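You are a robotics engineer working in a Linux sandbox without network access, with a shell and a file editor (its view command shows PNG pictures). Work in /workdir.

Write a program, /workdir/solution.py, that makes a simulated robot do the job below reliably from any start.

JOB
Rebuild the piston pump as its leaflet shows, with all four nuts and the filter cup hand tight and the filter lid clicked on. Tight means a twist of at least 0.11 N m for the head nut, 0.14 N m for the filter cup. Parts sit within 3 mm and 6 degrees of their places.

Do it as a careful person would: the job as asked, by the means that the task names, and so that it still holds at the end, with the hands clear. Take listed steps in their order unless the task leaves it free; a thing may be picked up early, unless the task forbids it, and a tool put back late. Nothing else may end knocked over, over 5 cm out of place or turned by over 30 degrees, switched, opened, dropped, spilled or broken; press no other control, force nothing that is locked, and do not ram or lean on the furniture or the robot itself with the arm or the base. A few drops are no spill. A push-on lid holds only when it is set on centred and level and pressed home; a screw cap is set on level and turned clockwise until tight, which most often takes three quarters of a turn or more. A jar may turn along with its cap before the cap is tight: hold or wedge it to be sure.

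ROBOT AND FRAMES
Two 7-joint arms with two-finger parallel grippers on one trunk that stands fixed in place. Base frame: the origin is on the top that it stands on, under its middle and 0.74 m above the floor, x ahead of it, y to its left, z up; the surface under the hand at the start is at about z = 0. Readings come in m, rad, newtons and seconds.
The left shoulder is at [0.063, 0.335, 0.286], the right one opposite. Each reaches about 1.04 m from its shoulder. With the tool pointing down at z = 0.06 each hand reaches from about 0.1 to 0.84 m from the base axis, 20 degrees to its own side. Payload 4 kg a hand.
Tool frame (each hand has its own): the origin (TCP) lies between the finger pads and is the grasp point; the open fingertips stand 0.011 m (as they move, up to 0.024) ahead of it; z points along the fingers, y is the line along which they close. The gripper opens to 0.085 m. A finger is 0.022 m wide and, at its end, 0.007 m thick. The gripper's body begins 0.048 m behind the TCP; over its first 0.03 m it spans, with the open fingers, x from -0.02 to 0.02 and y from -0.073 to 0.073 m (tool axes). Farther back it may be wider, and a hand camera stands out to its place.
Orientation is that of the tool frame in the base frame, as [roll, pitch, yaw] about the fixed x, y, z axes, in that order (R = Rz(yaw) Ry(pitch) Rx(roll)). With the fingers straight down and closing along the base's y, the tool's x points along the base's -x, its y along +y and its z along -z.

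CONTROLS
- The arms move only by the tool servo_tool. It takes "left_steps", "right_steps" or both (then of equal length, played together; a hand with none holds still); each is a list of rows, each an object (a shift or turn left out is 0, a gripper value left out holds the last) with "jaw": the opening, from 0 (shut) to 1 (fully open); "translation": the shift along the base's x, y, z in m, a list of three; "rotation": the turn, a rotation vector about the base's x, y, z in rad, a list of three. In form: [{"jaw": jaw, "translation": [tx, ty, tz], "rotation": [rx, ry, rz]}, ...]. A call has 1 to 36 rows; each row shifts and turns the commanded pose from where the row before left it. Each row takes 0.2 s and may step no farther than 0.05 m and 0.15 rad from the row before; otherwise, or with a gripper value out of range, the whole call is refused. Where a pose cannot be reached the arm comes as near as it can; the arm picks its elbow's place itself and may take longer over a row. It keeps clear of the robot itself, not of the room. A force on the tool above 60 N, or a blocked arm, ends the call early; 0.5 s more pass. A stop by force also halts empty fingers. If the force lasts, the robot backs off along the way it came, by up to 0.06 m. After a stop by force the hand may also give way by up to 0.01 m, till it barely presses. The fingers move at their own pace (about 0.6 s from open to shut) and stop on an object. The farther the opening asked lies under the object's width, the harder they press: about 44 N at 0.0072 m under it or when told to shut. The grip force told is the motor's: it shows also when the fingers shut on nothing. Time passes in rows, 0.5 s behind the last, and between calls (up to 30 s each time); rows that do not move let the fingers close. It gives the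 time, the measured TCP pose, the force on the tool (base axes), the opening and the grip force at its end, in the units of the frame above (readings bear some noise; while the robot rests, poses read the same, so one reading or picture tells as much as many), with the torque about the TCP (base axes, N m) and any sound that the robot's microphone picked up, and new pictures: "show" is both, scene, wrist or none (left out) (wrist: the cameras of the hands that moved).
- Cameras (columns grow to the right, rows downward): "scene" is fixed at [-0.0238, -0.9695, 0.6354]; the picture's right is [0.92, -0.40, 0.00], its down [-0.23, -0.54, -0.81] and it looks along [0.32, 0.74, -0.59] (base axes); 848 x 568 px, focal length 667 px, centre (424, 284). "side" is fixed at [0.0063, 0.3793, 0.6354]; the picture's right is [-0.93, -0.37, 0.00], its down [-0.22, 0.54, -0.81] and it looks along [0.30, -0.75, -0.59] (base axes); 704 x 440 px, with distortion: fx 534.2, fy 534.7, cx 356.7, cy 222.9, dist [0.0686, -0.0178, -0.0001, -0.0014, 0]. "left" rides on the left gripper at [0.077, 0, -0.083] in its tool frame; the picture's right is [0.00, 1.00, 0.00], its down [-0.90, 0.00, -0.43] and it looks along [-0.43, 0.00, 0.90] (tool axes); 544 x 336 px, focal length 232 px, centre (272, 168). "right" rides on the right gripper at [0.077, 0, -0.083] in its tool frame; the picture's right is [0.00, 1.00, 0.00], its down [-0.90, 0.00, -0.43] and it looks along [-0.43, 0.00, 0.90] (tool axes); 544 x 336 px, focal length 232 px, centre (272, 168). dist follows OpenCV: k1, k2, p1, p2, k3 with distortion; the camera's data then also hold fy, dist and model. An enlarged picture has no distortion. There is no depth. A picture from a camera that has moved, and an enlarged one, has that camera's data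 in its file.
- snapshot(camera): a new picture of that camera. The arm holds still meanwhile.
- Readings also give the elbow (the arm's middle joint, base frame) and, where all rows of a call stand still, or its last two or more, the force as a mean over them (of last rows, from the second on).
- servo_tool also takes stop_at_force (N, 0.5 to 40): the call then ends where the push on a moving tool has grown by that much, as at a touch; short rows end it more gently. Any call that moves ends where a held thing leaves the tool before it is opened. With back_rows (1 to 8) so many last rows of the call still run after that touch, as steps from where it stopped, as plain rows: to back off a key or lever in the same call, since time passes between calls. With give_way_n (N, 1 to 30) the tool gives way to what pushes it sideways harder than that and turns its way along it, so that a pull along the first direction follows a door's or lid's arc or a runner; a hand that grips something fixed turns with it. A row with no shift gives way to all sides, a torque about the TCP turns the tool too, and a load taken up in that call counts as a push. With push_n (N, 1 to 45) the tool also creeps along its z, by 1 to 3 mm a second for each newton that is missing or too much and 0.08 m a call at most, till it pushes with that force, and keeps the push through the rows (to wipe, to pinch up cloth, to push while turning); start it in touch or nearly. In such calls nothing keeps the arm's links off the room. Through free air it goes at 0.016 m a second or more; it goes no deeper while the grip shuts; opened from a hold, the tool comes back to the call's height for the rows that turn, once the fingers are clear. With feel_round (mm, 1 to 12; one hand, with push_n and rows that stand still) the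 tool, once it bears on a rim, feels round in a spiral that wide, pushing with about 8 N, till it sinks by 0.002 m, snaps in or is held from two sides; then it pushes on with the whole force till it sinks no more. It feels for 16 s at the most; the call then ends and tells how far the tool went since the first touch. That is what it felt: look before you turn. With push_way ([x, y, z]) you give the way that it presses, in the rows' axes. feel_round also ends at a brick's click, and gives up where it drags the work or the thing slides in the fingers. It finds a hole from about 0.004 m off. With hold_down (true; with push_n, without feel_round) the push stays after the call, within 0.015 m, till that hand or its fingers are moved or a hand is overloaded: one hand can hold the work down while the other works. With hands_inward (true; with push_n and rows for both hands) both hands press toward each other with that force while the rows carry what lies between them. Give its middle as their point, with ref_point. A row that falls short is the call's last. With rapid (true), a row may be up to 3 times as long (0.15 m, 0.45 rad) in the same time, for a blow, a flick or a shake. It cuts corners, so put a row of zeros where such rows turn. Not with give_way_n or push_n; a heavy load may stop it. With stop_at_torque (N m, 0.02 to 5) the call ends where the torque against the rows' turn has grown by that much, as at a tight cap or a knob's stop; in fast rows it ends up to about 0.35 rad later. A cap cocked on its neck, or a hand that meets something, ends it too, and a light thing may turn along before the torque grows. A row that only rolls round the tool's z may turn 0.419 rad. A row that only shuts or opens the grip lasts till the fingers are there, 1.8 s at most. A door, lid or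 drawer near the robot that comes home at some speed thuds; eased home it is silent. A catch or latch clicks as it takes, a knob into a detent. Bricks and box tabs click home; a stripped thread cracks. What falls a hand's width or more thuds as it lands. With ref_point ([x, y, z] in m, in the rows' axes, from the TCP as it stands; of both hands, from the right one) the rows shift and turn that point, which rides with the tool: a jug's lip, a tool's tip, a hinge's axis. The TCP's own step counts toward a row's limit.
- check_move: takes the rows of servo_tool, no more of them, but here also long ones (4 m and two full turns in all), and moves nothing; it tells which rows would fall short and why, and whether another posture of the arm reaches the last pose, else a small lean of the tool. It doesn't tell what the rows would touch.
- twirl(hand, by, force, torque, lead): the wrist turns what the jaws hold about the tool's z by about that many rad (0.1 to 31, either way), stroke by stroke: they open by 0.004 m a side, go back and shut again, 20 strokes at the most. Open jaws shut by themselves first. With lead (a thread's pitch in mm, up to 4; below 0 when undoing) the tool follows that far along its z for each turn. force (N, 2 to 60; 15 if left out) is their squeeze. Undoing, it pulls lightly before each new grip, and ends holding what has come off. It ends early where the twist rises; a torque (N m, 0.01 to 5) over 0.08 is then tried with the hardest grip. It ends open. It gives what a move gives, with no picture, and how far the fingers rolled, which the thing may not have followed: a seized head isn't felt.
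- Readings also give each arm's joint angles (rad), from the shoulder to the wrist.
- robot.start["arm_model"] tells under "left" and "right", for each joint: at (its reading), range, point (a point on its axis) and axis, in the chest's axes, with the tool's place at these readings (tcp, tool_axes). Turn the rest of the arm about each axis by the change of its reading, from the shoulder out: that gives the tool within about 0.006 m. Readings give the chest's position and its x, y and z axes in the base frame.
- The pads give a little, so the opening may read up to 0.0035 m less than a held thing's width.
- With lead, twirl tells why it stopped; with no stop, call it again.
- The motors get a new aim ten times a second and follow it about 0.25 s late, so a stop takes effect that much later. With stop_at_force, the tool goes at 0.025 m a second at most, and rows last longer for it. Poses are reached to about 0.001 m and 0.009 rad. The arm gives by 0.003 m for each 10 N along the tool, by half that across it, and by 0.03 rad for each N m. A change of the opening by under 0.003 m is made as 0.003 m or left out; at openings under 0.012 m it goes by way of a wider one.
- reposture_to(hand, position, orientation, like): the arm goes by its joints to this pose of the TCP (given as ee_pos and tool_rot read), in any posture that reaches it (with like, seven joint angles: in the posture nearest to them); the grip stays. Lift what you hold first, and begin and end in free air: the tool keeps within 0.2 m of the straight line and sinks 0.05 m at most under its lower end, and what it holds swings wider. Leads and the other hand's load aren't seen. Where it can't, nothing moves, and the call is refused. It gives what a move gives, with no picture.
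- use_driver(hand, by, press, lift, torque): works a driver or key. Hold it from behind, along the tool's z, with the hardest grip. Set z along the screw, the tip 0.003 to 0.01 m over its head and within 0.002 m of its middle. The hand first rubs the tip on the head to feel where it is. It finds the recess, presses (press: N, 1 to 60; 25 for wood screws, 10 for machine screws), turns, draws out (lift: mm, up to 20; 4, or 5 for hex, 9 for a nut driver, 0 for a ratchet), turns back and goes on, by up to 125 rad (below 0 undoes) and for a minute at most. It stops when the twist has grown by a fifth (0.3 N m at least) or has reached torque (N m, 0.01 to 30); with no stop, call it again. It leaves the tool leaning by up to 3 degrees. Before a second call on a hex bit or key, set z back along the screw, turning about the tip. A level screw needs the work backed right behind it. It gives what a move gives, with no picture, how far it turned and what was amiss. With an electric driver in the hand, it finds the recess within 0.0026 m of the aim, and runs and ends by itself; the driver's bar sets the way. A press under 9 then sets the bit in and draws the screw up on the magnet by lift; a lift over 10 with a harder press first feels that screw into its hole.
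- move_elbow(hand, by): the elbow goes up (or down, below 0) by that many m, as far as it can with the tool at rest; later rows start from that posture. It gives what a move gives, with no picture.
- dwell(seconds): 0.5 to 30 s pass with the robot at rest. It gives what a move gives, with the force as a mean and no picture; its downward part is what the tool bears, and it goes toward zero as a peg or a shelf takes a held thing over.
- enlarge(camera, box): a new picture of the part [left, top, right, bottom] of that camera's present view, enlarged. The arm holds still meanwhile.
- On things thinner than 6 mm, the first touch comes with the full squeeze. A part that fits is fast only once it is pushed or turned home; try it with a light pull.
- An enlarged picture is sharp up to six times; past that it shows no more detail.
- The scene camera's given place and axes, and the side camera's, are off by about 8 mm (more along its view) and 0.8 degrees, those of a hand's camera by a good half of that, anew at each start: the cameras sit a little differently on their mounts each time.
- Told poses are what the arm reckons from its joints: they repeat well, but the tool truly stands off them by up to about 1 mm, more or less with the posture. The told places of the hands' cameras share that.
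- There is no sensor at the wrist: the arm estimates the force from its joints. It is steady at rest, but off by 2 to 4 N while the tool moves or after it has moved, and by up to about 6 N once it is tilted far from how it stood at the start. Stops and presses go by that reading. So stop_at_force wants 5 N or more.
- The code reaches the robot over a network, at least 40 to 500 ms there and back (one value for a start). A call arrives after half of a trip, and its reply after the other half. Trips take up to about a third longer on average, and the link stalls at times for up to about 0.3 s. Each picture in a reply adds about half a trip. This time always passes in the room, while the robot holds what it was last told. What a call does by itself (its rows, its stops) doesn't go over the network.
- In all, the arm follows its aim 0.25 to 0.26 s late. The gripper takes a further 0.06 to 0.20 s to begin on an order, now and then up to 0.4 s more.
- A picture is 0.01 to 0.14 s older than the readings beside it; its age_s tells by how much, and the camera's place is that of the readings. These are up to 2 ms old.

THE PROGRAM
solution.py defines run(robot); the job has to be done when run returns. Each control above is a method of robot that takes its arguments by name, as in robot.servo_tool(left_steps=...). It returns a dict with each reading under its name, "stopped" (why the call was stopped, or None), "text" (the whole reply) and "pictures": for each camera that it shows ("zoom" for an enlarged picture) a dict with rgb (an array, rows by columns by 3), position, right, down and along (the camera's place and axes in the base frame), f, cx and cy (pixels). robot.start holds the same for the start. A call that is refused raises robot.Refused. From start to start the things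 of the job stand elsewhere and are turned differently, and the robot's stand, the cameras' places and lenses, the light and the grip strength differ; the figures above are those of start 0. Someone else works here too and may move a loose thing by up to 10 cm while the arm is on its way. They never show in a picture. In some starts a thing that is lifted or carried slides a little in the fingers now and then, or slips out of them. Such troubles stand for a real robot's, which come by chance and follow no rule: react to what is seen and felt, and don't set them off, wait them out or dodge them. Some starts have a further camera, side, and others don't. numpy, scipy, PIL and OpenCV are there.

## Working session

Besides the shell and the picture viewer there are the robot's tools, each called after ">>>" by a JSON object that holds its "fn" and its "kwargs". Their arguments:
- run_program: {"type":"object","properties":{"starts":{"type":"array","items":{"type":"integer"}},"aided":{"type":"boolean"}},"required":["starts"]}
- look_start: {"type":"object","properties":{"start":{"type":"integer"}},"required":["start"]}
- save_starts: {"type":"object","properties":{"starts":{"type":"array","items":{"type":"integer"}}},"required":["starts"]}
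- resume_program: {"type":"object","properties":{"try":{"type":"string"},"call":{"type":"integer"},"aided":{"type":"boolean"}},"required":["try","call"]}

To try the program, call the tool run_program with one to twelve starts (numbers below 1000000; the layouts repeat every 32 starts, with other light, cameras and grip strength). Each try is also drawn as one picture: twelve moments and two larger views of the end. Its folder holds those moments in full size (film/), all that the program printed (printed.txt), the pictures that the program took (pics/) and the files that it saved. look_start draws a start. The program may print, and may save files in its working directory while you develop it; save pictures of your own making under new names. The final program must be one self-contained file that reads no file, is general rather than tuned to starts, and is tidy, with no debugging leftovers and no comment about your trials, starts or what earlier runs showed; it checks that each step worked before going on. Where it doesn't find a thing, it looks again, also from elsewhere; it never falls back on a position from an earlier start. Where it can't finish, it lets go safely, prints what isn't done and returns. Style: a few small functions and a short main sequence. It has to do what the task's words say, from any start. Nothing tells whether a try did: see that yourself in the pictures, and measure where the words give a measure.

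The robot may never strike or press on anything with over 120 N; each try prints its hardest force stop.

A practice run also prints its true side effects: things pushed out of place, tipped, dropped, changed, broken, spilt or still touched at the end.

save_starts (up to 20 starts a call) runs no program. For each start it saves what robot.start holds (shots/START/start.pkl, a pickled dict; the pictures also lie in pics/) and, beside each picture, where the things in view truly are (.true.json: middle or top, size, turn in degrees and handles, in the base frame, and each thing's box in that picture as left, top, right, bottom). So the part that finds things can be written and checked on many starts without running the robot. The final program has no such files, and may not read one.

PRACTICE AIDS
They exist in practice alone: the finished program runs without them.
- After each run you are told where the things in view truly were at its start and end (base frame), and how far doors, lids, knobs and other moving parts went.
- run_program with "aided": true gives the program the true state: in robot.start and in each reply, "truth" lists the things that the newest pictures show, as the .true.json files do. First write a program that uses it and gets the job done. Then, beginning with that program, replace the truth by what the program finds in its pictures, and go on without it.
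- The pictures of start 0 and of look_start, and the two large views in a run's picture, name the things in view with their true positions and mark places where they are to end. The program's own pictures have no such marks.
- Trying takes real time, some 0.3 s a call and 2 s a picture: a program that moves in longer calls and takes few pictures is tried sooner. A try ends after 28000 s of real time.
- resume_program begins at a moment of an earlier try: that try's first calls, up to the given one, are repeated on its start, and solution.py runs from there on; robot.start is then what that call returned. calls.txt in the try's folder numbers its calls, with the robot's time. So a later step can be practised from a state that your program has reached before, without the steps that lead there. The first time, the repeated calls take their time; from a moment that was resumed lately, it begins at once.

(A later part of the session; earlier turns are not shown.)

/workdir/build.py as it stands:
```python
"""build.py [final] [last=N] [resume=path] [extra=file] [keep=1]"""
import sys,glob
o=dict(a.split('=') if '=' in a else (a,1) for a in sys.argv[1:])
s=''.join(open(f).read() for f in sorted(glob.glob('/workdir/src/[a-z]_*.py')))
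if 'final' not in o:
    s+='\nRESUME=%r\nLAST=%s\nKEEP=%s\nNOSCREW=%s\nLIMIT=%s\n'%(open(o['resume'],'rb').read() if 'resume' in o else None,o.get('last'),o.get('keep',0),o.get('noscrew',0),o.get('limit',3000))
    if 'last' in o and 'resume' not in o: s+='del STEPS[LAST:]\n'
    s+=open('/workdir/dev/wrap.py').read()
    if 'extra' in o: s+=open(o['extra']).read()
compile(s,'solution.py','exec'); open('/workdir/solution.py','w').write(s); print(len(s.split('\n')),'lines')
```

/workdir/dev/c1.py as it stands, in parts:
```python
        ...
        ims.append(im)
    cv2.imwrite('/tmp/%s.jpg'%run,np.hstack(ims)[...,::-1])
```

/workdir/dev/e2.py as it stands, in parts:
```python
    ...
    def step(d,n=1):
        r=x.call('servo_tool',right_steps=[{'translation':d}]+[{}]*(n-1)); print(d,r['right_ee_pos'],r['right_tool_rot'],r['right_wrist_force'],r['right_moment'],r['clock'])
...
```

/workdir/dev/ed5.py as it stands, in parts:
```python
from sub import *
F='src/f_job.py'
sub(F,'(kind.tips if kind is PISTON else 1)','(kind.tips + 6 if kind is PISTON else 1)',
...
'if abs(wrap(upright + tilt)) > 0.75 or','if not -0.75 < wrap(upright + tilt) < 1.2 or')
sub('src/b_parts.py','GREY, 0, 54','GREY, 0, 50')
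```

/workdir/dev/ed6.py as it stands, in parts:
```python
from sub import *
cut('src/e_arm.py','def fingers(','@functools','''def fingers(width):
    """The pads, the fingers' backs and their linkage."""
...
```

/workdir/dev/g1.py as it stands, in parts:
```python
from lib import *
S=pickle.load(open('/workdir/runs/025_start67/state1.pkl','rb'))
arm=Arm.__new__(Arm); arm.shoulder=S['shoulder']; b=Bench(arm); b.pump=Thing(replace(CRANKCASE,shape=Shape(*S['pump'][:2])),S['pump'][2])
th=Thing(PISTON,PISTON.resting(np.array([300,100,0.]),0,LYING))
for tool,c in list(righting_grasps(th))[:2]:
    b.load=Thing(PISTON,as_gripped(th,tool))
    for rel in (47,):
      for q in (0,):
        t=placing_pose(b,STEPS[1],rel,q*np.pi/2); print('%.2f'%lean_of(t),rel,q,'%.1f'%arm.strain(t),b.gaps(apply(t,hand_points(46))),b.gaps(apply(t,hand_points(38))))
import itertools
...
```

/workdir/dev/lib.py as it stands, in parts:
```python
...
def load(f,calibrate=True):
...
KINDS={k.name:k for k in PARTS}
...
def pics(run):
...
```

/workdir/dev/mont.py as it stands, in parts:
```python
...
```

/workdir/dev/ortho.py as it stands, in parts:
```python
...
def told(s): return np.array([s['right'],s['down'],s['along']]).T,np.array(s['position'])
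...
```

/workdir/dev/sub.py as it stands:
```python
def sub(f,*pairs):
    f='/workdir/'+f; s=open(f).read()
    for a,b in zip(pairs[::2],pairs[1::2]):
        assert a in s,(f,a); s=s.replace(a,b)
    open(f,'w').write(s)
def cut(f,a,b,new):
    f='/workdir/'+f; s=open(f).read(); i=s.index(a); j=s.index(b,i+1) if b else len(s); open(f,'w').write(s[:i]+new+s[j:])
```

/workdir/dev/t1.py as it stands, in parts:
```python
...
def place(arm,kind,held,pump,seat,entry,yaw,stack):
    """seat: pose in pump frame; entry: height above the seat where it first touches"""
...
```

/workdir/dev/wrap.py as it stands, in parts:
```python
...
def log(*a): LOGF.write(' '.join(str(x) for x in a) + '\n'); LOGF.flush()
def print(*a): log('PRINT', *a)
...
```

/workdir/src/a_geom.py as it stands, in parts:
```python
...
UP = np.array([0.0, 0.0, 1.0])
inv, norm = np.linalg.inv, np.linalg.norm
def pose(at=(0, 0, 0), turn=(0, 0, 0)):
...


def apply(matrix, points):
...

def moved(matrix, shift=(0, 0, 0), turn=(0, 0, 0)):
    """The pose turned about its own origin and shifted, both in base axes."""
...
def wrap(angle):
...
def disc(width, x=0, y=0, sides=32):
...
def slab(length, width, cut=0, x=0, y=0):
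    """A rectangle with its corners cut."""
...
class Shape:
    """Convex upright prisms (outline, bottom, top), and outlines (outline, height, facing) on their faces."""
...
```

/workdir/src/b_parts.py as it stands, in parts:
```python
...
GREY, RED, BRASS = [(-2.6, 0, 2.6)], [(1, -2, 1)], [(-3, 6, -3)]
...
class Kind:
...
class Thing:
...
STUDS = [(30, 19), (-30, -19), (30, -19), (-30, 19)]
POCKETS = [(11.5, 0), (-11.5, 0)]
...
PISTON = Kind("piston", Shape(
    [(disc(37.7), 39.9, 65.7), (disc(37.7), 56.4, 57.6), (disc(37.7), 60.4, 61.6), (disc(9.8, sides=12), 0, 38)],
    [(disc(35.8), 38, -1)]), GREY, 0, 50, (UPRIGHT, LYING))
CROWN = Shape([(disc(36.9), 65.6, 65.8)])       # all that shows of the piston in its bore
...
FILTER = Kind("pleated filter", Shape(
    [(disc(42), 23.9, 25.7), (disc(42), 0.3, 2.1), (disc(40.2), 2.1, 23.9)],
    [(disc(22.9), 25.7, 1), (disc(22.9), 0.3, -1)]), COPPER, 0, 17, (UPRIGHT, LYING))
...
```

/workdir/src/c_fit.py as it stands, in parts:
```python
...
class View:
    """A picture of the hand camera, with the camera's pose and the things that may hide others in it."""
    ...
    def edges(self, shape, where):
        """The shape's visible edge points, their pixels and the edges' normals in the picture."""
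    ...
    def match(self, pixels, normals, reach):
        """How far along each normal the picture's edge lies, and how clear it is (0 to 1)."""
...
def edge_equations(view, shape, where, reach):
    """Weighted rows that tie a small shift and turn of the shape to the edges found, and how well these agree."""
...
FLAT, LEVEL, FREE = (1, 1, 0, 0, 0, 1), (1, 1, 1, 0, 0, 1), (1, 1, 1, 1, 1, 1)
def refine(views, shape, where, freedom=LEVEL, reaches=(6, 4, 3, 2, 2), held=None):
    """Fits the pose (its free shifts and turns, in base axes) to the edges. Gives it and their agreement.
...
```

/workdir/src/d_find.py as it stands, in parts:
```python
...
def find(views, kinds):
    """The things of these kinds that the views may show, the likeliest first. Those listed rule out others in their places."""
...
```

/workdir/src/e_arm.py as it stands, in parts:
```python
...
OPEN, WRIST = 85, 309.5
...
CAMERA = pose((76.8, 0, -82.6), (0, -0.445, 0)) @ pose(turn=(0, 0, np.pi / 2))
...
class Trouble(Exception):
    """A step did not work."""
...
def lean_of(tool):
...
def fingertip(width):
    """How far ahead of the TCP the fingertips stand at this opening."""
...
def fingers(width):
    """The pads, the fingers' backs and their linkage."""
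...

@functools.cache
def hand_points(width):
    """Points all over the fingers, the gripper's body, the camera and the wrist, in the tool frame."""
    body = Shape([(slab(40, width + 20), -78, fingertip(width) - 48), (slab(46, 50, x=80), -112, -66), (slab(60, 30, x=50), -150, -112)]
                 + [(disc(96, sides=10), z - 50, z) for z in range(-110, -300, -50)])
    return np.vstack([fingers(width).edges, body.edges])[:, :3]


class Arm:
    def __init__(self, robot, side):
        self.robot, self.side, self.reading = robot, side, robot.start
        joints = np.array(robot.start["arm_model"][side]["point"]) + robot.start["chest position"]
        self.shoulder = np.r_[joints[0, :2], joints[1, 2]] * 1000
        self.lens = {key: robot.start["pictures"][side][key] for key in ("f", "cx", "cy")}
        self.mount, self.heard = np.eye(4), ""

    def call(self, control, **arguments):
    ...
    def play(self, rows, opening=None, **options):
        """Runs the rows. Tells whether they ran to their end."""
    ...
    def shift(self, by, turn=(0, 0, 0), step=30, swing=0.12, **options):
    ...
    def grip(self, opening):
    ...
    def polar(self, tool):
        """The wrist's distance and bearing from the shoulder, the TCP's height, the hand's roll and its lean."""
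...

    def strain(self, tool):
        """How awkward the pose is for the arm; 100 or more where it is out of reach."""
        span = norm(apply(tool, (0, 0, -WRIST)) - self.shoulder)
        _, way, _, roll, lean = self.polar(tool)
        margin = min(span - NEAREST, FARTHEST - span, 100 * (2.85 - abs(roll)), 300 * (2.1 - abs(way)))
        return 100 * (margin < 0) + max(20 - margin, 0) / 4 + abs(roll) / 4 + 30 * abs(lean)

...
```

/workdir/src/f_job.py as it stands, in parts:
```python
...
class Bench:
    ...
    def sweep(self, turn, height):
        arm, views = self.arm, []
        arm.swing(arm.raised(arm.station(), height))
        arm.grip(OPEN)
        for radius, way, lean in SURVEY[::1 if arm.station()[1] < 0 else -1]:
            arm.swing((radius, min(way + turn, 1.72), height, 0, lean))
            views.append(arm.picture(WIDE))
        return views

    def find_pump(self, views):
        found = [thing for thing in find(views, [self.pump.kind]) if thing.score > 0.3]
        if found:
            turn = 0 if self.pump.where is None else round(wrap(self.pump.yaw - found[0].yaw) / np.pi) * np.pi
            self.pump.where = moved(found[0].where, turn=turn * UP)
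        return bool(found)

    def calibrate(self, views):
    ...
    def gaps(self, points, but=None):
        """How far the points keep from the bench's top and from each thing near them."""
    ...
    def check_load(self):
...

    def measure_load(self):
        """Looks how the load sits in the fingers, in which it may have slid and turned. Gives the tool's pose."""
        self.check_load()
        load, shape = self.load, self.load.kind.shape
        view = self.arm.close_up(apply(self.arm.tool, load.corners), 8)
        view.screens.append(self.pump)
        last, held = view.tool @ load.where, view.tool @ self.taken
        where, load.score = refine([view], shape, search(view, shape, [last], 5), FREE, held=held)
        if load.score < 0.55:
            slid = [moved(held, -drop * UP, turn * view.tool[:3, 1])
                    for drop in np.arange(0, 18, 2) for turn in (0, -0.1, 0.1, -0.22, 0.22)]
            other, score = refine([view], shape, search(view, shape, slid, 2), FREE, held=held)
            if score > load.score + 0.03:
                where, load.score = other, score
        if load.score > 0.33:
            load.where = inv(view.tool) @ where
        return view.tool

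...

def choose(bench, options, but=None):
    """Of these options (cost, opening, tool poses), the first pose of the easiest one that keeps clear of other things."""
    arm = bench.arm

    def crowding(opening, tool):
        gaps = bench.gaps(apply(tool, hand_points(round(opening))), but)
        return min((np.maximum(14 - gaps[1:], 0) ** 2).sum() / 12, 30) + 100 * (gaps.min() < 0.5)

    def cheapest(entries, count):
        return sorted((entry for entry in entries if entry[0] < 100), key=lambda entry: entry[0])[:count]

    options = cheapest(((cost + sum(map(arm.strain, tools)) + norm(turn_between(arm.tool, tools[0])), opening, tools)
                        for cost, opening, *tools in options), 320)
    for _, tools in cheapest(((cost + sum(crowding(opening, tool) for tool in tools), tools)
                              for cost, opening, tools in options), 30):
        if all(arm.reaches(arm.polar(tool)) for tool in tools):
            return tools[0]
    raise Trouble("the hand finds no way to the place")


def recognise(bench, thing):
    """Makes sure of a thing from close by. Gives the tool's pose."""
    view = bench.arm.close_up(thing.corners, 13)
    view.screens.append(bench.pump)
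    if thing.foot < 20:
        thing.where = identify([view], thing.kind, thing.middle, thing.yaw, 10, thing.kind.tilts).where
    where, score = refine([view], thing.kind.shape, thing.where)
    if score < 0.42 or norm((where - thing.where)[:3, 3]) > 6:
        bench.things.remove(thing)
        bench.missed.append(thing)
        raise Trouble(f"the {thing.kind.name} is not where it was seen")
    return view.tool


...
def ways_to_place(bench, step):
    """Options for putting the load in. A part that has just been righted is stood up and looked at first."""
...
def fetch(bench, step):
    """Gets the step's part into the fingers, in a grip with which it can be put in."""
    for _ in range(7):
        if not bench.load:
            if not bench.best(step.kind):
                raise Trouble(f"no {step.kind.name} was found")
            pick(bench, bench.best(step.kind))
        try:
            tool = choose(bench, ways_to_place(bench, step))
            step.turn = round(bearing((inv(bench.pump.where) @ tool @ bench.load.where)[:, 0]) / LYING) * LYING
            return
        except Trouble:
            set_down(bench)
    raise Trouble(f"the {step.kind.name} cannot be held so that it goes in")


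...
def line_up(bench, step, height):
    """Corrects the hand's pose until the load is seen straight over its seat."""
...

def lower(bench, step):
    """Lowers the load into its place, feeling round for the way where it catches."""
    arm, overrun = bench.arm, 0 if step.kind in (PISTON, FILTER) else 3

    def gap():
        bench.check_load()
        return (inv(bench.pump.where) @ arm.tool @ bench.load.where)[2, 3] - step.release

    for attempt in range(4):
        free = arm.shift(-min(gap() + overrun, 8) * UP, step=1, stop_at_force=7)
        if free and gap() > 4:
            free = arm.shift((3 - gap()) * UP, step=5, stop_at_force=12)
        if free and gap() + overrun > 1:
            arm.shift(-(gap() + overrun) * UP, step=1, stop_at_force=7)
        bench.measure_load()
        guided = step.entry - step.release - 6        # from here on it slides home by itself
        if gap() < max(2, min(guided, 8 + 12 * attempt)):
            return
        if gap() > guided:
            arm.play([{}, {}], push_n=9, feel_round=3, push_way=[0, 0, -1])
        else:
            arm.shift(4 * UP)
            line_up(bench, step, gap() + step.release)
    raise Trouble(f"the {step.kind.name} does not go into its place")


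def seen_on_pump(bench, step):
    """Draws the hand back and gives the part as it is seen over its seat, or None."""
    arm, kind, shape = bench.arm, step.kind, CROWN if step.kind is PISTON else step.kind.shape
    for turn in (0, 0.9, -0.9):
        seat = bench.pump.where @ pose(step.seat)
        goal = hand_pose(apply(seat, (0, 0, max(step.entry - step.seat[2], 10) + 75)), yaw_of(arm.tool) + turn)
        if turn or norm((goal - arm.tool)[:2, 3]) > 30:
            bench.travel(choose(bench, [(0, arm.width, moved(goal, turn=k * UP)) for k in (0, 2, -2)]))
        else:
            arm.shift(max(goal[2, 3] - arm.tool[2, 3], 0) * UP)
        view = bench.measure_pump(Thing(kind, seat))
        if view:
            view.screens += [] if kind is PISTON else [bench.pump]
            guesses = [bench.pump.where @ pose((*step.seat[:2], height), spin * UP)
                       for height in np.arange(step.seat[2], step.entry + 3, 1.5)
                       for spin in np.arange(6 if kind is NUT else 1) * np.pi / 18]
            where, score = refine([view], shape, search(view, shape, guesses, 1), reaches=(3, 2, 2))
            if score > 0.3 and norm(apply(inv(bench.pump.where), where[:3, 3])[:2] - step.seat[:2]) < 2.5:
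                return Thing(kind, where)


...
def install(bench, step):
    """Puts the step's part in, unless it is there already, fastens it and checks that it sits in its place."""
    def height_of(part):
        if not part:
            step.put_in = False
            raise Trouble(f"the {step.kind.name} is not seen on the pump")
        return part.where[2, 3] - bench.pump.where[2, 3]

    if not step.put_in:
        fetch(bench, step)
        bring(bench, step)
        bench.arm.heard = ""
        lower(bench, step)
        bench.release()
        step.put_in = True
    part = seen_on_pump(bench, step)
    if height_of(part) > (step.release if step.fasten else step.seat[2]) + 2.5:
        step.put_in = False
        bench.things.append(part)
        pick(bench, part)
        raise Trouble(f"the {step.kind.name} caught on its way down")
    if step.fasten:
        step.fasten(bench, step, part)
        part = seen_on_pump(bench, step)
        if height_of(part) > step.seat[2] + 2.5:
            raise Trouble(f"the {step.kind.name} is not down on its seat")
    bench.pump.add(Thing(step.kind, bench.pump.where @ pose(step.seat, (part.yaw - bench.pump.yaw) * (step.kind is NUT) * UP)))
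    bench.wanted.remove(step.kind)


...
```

View /tmp/m.jpg

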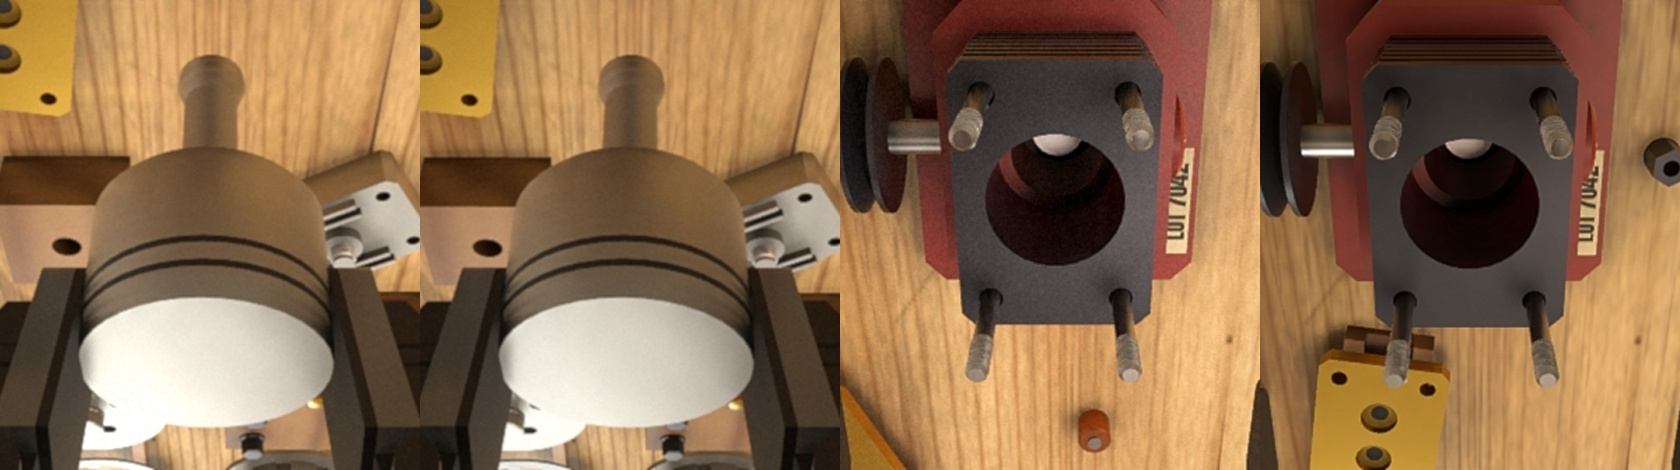

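```bash
cd /workdir; cat >> dev/lib.py <<'EOF'
import re
def fits(run,stepname,whos):
    """(view, pose) of the first fit after each move"""
    P=pics(run); E=[int(l.split()[0]) for l in open('/workdir/runs/%s/calls.txt'%run) if 'enlarge' in l]; assert len(E)==len(P),(len(E),len(P))
    out=[];step='';n=0;w=85;k=0;lastwho=None
    for l in open('/workdir/runs/%s/log.txt'%run):
        if l.startswith('STEP'): step=' '.join(l.split()[2:-4])
        if l.startswith(' mount'):
            a=[float(x) for x in re.findall(r'-?\d+\.?\d*',l)[:6]]; mount=pose(a[:3],np.array(a[3:])*1e-3)
        m=re.match(r'  #(\d+) .* w ([\d.]+) ',l)
        if m: n=int(m[1]); w=float(m[2]); k=-1; lastwho=None
        m=re.match(r' fit \d+ (\w+) \[(.*?)\] yaw (\S+) tilt \[(.*?)\] score ([\d.]+)',l)
        if not m: continue
        new=m[1]!=lastwho; k+= new and m[1]!='seen_on_pump'; lastwho=m[1]
        if new and step==stepname and m[1] in whos:
            v=View(P[[i for i,e in enumerate(E) if e>n][k]],mount); v.tool=v.told@inv(CAMERA); v.screens.append(Thing(Kind('f',fingers(w),GREY),v.tool))
            t=np.radians([float(x) for x in m[4].split()])
            if norm(t)<0.3: out.append((v,pose([float(x) for x in m[2].split()],(-t[1],t[0],0))@pose(turn=np.radians(float(m[3]))*UP),float(m[5]),m[1]))
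    return out
EOF
cat > dev/p4.py <<'EOF'
from lib import *
F=[]
for r in sorted(glob.glob('/workdir/runs/032*')):
    f=fits(r.split('/')[-1],'piston',('recognise','measure_load')); F+=f[:2]
print(len(F))
def mk(D,z0,top,H,r1,r2,t,RD,rod,fd,f0,f1,sk):
    return Shape([(disc(D),z0,r2+t),(disc(top),r2+t-0.3,H),(disc(RD),r1,r1+t),(disc(RD),r2,r2+t),(disc(rod,sides=12),f1,38),(disc(fd,sides=12),f0,f1)],[(disc(sk),38,-1)])
def mk2(D,z0,top,H,r1,r2,t,RD,rod,fd,f0,f1,sk):
    return Shape([(disc(D),z0,H),(disc(RD),r1,r1+t),(disc(RD),r2,r2+t),(disc(rod,sides=12),f1,38),(disc(fd,sides=12),f0,f1)],[(disc(sk),38,-1)])
par=dict(D=37.7,z0=39.9,top=36.5,H=65.9,r1=56.4,r2=60.4,t=1.2,RD=37.8,rod=9.5,fd=12,f0=2,f1=9,sk=35.8)
for fn in (mk,mk2):
    p=dict(par); W=[w for v,w,s,_ in F]
    for it in range(3):
        sh=fn(**p); R=[refine([v],sh,w,LEVEL,(4,3,2,2)) for (v,*_),w in zip(F,W)]; W=[r[0] for r in R]
        print(np.array([r[1] for r in R]),{k:round(float(x),1) for k,x in p.items()})
        def sc(p):
            sh=fn(**p); return np.mean([edge_equations(v,sh,w,2)[3] for (v,*_),w in zip(F,W)])
        b=sc(p)
        for k in p:
            if k in('sk','RD'): continue
            for d in (0.8,-0.8,0.3,-0.3):
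                q={**p,k:p[k]+d}; s=sc(q)
                if s>b+0.001: b,p=s,q
    ims=[]
    for (v,*_),w in list(zip(F,W))[:6]:
        im=v.rgb.astype(np.uint8).copy()
        for q in v.edges(sh,w)[1]: cv2.circle(im, tuple((q * 16).round().astype(int).tolist()), 10, (0, 255, 0), -1, cv2.LINE_AA, 4)
        ims.append(im[:,140:404])
    cv2.imwrite('/tmp/%s.jpg'%fn.__name__,np.hstack(ims)[...,::-1])
EOF
cd dev; time python p4.py
```

```text
18
[0.65 0.62 0.68 0.66 0.64 0.67 0.72 0.71 0.6  0.65 0.59 0.41 0.62 0.66 0.72 0.68 0.64 0.63] {'D': 37.7, 'z0': 39.9, 'top': 36.5, 'H': 65.9, 'r1': 56.4, 'r2': 60.4, 't': 1.2, 'RD': 37.8, 'rod': 9.5, 'fd': 12.0, 'f0': 2.0, 'f1': 9.0, 'sk': 35.8}
[0.67 0.66 0.69 0.69 0.65 0.69 0.73 0.71 0.61 0.66 0.61 0.49 0.61 0.68 0.71 0.7  0.66 0.65] {'D': 37.7, 'z0': 40.2, 'top': 36.5, 'H': 65.9, 'r1': 56.4, 'r2': 60.4, 't': 1.2, 'RD': 37.8, 'rod': 8.7, 'fd': 12.0, 'f0': 2.8, 'f1': 9.0, 'sk': 35.8}
[0.67 0.67 0.68 0.69 0.65 0.69 0.73 0.69 0.61 0.66 0.61 0.5  0.61 0.68 0.71 0.7  0.66 0.66] {'D': 37.7, 'z0': 40.2, 'top': 36.5, 'H': 65.9, 'r1': 56.4, 'r2': 60.4, 't': 1.2, 'RD': 37.8, 'rod': 8.7, 'fd': 12.0, 'f0': 2.8, 'f1': 9.0, 'sk': 35.8}
[0.69 0.59 0.54 0.58 0.5  0.61 0.55 0.61 0.55 0.58 0.49 0.38 0.55 0.62 0.58 0.6  0.61 0.61] {'D': 37.7, 'z0': 39.9, 'top': 36.5, 'H': 65.9, 'r1': 56.4, 'r2': 60.4, 't': 1.2, 'RD': 37.8, 'rod': 9.5, 'fd': 12.0, 'f0': 2.0, 'f1': 9.0, 'sk': 35.8}
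[0.69 0.59 0.54 0.59 0.5  0.62 0.55 0.6  0.54 0.6  0.5  0.44 0.54 0.62 0.58 0.61 0.61 0.62] {'D': 37.7, 'z0': 39.9, 'top': 36.5, 'H': 65.9, 'r1': 56.4, 'r2': 60.4, 't': 1.2, 'RD': 37.8, 'rod': 8.7, 'fd': 12.0, 'f0': 2.8, 'f1': 9.0, 'sk': 35.8}
[0.69 0.59 0.53 0.6  0.5  0.62 0.56 0.61 0.54 0.61 0.5  0.45 0.55 0.63 0.58 0.62 0.62 0.61] {'D': 37.7, 'z0': 39.9, 'top': 36.5, 'H': 65.9, 'r1': 56.4, 'r2': 60.4, 't': 1.2, 'RD': 37.8, 'rod': 8.7, 'fd': 12.5, 'f0': 2.8, 'f1': 9.0, 'sk': 35.8}
real	0m14.657s
user	0m14.556s
sys	0m0.189s
```

```bash
cd /workdir; cat > dev/p5.py <<'EOF'
from lib import *
for name,seats in (('head nut',STUDS),('disc valve',POCKETS),('valve plate',[(0,0)]),('cylinder head',[(0,0)]),('piston',[(0,0)])):
  o=[]
  for r in sorted(glob.glob('/workdir/runs/032*')):
    f=fits(r.split('/')[-1],name,('seen_on_pump','measure_pump'))
    for a,b in zip(f,f[1:]):
        if b[3]=='seen_on_pump':
            v,w=b[:2]; pump=a[1]; seat=min((apply(pump,(*s,0)) for s in seats),key=lambda p:norm((p-w[:3,3])[:2]))
            eye=v.camera[:3,3]; m=apply(w,(CROWN if name=='piston' else KINDS[name].shape).middle); d=m-eye; t=(seat-eye)[:2]@d[:2]/(d[:2]@d[:2])
            o.append('%.1f/%.1f(%.2f)'%(w[2,3],w[2,3]+(t-1)*d[2],lean_of(v.tool)))
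  print(name,*o)
EOF
cd dev; python p5.py
```

```text
head nut 129.5/127.6(0.00) 130.7/105.2(0.64) 129.1/127.8(0.02) 129.3/129.5(0.01) 130.4/128.8(-0.00) 128.4/127.2(-0.02) 129.0/129.1(0.01) 129.2/129.0(-0.12)
disc valve 99.0/96.9(0.01) 97.7/98.0(0.02) 98.3/97.1(-0.00) 98.0/97.9(-0.00) 98.7/97.5(-0.12) 99.1/98.2(-0.02) 98.4/97.9(0.00) 97.8/97.5(0.01) 98.5/98.3(-0.00) 100.4/97.3(0.00) 99.7/97.1(0.01) 98.6/97.8(-0.02) 98.5/99.0(-0.03) 97.4/98.9(-0.02) 99.2/96.7(0.00) 107.7/88.8(0.64)
valve plate 93.5/93.9(0.00) 94.4/92.9(0.00) 93.9/92.6(0.01) 94.3/93.7(0.00) 93.8/94.0(0.00) 94.6/94.3(0.01) 93.6/93.8(-0.00) 94.4/93.4(0.12) 94.6/93.8(-0.00)
cylinder head 101.6/102.5(-0.00) 102.3/102.5(0.47) 101.9/101.4(-0.00) 102.2/102.0(0.13) 102.2/105.1(0.65) 102.4/102.1(-0.23) 102.0/104.1(-0.00)
piston 22.0/25.0(-0.01) 23.3/25.1(0.00) 24.3/25.4(0.00) 22.7/24.7(-0.00) 23.2/25.0(0.00) 30.6/27.9(-0.57) 24.5/25.8(-0.00) 22.9/25.3(-0.00) 22.4/24.5(-0.00) 24.4/25.6(0.00)
```

```bash
cd /workdir/dev; python - <<'EOF'
from sub import *
sub('src/b_parts.py','''    [(disc(37.7), 39.9, 65.7), (disc(37.7), 56.4, 57.6), (disc(37.7), 60.4, 61.6), (disc(9.8, sides=12), 0, 38)],
    [(disc(35.8), 38, -1)]), GREY''','''    [(disc(37.7), 40.2, 61.6), (disc(36.5), 61.3, 65.9), (disc(37.8), 56.4, 57.6), (disc(37.8), 60.4, 61.6),
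     (disc(8.7, sides=12), 0, 38), (disc(12, sides=12), 2.8, 9)], [(disc(35.8), 38, -1)]), GREY''')
cut('src/e_arm.py','@functools.cache','class Arm','''@functools.cache
def hand_points(width):
    """Points all over the fingers, the gripper's body, the camera and the wrist, in the tool frame."""
    palm = slab(40, width + 20), -78, fingertip(width) - 48
    body = Shape([palm, (slab(46, 50, x=80), -112, -66), (slab(60, 30, x=50), -150, -112)]
                 + [(disc(96, sides=10), z - 50, z) for z in range(-110, -300, -50)])
    grids = [itertools.product(*(np.linspace(low, high, 2 + int((high - low) / (4 if high - low < 35 else 12)))
                                 for low, high in zip(box.min(0), box.max(0)))) for box in fingers(width).corners]
    return np.r_[list(itertools.chain(*grids)), body.edges[:, :3]]


''')
sub('src/e_arm.py','''    def strain(self, tool):''','''    def relax(self):
        """Takes the plain posture, with the elbow on top, in which the joints are far from their ends."""
        _, way, _, roll, _ = self.polar(self.tool)
        with contextlib.suppress(self.robot.Refused):
            self.call("reposture_to", hand=self.side, position=self.reading[self.side + "_ee_pos"],
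                      orientation=self.reading[self.side + "_tool_rot"], like=[way, 0.1, 0, 1.5, 0, 1.6, roll])

    def strain(self, tool):''')
sub('src/f_job.py','''        arm.grip(OPEN)
''','''        arm.grip(OPEN)
        arm.relax()
''','''        found = [thing for thing in find(views, [self.pump.kind]) if thing.score > 0.3]
        if found:
            turn = 0 if self.pump.where is None else round(wrap(self.pump.yaw - found[0].yaw) / np.pi) * np.pi
            self.pump.where = moved(found[0].where, turn=turn * UP)
        return bool(found)
''','''        found = [thing for view in views for thing in find([view], [self.pump.kind]) if thing.score > 0.35]
        if found:
            best = max(found, key=lambda thing: thing.score)
            turn = 0 if self.pump.where is None else round(wrap(self.pump.yaw - best.yaw) / np.pi) * np.pi
            self.pump.where = moved(best.where, turn=turn * UP)
        return bool(found)
''','def choose(bench, options, but=None):','def choose(bench, options, but=None, least=0.5):','100 * (gaps.min() < 0.5)','100 * (gaps.min() < least)',
'tool = choose(bench, ways_to_place(bench, step))','tool = choose(bench, ways_to_place(bench, step), least=1.2)',
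'''        if turn or norm((goal - arm.tool)[:2, 3]) > 30:''','''        if turn or abs(lean_of(arm.tool)) > 0.15 or norm((goal - arm.tool)[:2, 3]) > 30:''',
'step.seat[2]) + 2.5:','step.seat[2]) + 3.3:','> step.seat[2] + 2.5:','> step.seat[2] + 3.3:')
cut('src/f_job.py','def lower(bench, step):','def seen_on_pump','''def lower(bench, step):
    """Lowers the load into its place. Where it catches, it feels round for the way or lines up anew."""
    arm, overrun = bench.arm, 0 if step.kind in (PISTON, FILTER) else 3

    def to_go():
        bench.check_load()
        return (inv(bench.pump.where) @ arm.tool @ bench.load.where)[:3, 3] - (*step.seat[:2], step.release)

    for attempt in range(5):
        free = arm.shift(-min(to_go()[2] + overrun, 8) * UP, step=1, stop_at_force=7)
        if free and to_go()[2] > 4:
            free = arm.shift((3 - to_go()[2]) * UP, step=5, stop_at_force=12)
        if free and to_go()[2] + overrun > 1:
            arm.shift(-(to_go()[2] + overrun) * UP, step=1, stop_at_force=7)
        bench.measure_load()
        gap, guided = to_go()[2], step.entry - step.release - 6        # from there on it slides home by itself
        if gap < max(2, min(guided, 8 + 12 * attempt)) and norm(to_go()[:2]) < 3:
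            return
        if max(guided, 2) < gap < guided + 7.5 and attempt % 2:
            arm.play([{}, {}], push_n=9, feel_round=3, push_way=[0, 0, -1])
        else:
            arm.shift(5 * UP)
            line_up(bench, step, to_go()[2] + step.release)
    raise Trouble(f"the {step.kind.name} does not go into its place")


''')
EOF
cd ..; python dev/g1.py; python - <<'EOF'
exec(open('/workdir/dev/lib.py').read()); print(hand_points(24).shape)
EOF
```

```text
-0.47 47 0 14.6 [103.72   6.3   44.95] [102.8    3.04  44.03]
-0.57 47 0 18.9 [103.66   3.61  44.9 ] [102.79   3.04  44.03]
linder 0.00:7.9/7.9 0.12:4.6/4.6 -0.12:4.6/4.6 0.22:2.4/2.4 -0.22:2.4/2.4 0.30:1.2/1.2 -0.30:1.2/1.2 0.38:1.1/1.1 -0.38:1.1/1.1 0.46:3.0/3.0 0.54:5.8/5.8 0.62:8.4/8.4 0.70:10.5/10.5
piston 0.00:4.2/4.2 0.12:3.7/3.7 -0.12:3.7/3.7 0.22:3.8/3.8 -0.22:3.8/3.8 0.30:4.1/4.1 -0.30:4.1/4.1 0.38:4.0/4.0 -0.38:4.0/4.0 0.46:3.8/3.8 0.54:3.9/3.9 0.62:2.5/2.5 0.70:1.5/1.5
 plate 0.00:4.2/4.2 0.12:4.2/4.2 -0.12:4.2/4.2 0.22:4.2/4.2 -0.22:4.2/4.3 0.30:4.3/4.2 -0.30:4.2/4.3 0.38:4.3/4.2 -0.38:4.2/4.3 0.46:3.1/3.1 0.54:4.2/4.2 0.62:4.2/4.3 0.70:4.2/4.2
 valve 0.00:2.3/2.3 0.12:1.9/1.9 -0.12:1.9/1.9 0.22:1.9/0.8 -0.22:0.8/1.9 0.30:1.6/-0.3 -0.30:-0.3/1.6 0.38:-0.5/0.2 -0.38:0.2/-0.5 0.46:-1.8/0.7 0.54:-2.2/1.4 0.62:-1.9/2.1 0.70:-2.2/1.9
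 valve 0.00:2.3/2.3 0.12:1.9/1.9 -0.12:1.9/1.9 0.22:0.8/1.9 -0.22:1.9/0.8 0.30:-0.3/1.6 -0.30:1.6/-0.3 0.38:0.2/-0.5 -0.38:-0.5/0.2 0.46:0.7/-1.8 0.54:1.4/-2.2 0.62:2.1/-1.9 0.70:1.9/-2.2
r head 0.00:6.1/6.1 0.12:5.6/5.6 -0.12:5.6/5.6 0.22:5.6/5.6 -0.22:5.6/5.6 0.30:5.9/5.9 -0.30:5.9/5.9 0.38:5.8/5.8 -0.38:5.8/5.8 0.46:5.8/5.8 0.54:5.7/5.7 0.62:5.5/5.5 0.70:5.4/5.4
ad nut 0.00:8.0/8.0 0.12:8.0/8.0 -0.12:8.0/8.0 0.22:8.0/8.0 -0.22:8.0/8.0 0.30:7.7/8.0 -0.30:8.0/7.7 0.38:8.0/8.0 -0.38:8.0/8.0 0.46:8.0/8.0 0.54:8.0/8.0 0.62:8.0/8.0 0.70:8.0/8.0
ad nut 0.00:8.0/8.0 0.12:8.0/8.0 -0.12:8.0/8.0 0.22:8.0/8.0 -0.22:8.0/8.0 0.30:8.0/7.7 -0.30:7.7/8.0 0.38:8.0/8.0 -0.38:8.0/8.0 0.46:8.0/8.0 0.54:8.0/8.0 0.62:8.0/8.0 0.70:8.0/8.0
ad nut 0.00:5.3/5.3 0.12:5.3/5.3 -0.12:5.3/5.3 0.22:5.3/5.3 -0.22:5.3/5.3 0.30:5.3/5.3 -0.30:5.3/5.3 0.38:5.3/5.3 -0.38:5.3/5.3 0.46:5.3/5.3 0.54:5.3/5.3 0.62:5.3/5.3 0.70:5.3/5.3
ad nut 0.00:5.3/5.3 0.12:5.3/5.3 -0.12:5.3/5.3 0.22:5.3/5.3 -0.22:5.3/5.3 0.30:5.3/5.3 -0.30:5.3/5.3 0.38:5.3/5.3 -0.38:5.3/5.3 0.46:5.3/5.3 0.54:5.3/5.3 0.62:5.3/5.3 0.70:5.3/5.3
er cup 0.00:15.0/15.0 0.12:13.1/13.1 -0.12:13.1/13.1 0.22:13.2/13.2 -0.22:13.2/13.2 0.30:14.1/14.1 -0.30:14.1/14.1 0.38:15.5/15.5 -0.38:15.5/15.5 0.46:16.8/16.8 0.54:16.5/16.5 0.62:16.1/16.1 0.70:15.8/15.8
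filter 0.00:1.9/1.9 0.12:1.8/1.8 -0.12:1.8/1.8 0.22:1.4/1.4 -0.22:1.4/1.4 0.30:1.7/1.7 -0.30:1.7/1.7 0.38:1.7/1.7 -0.38:1.7/1.7 0.46:1.6/1.6 0.54:1.5/1.5 0.62:1.5/1.5 0.70:1.4/1.4
er lid 0.00:7.7/7.7 0.12:7.9/7.9 -0.12:7.9/7.9 0.22:7.7/7.7 -0.22:7.7/7.7 0.30:7.8/7.8 -0.30:7.8/7.8 0.38:7.7/7.7 -0.38:7.7/7.7 0.46:7.7/7.7 0.54:7.8/7.8 0.62:7.8/7.8 0.70:7.7/7.7
(2178, 3)
```

```bash
cd /workdir; python build.py limit=3600
```

```text
1266 lines
```

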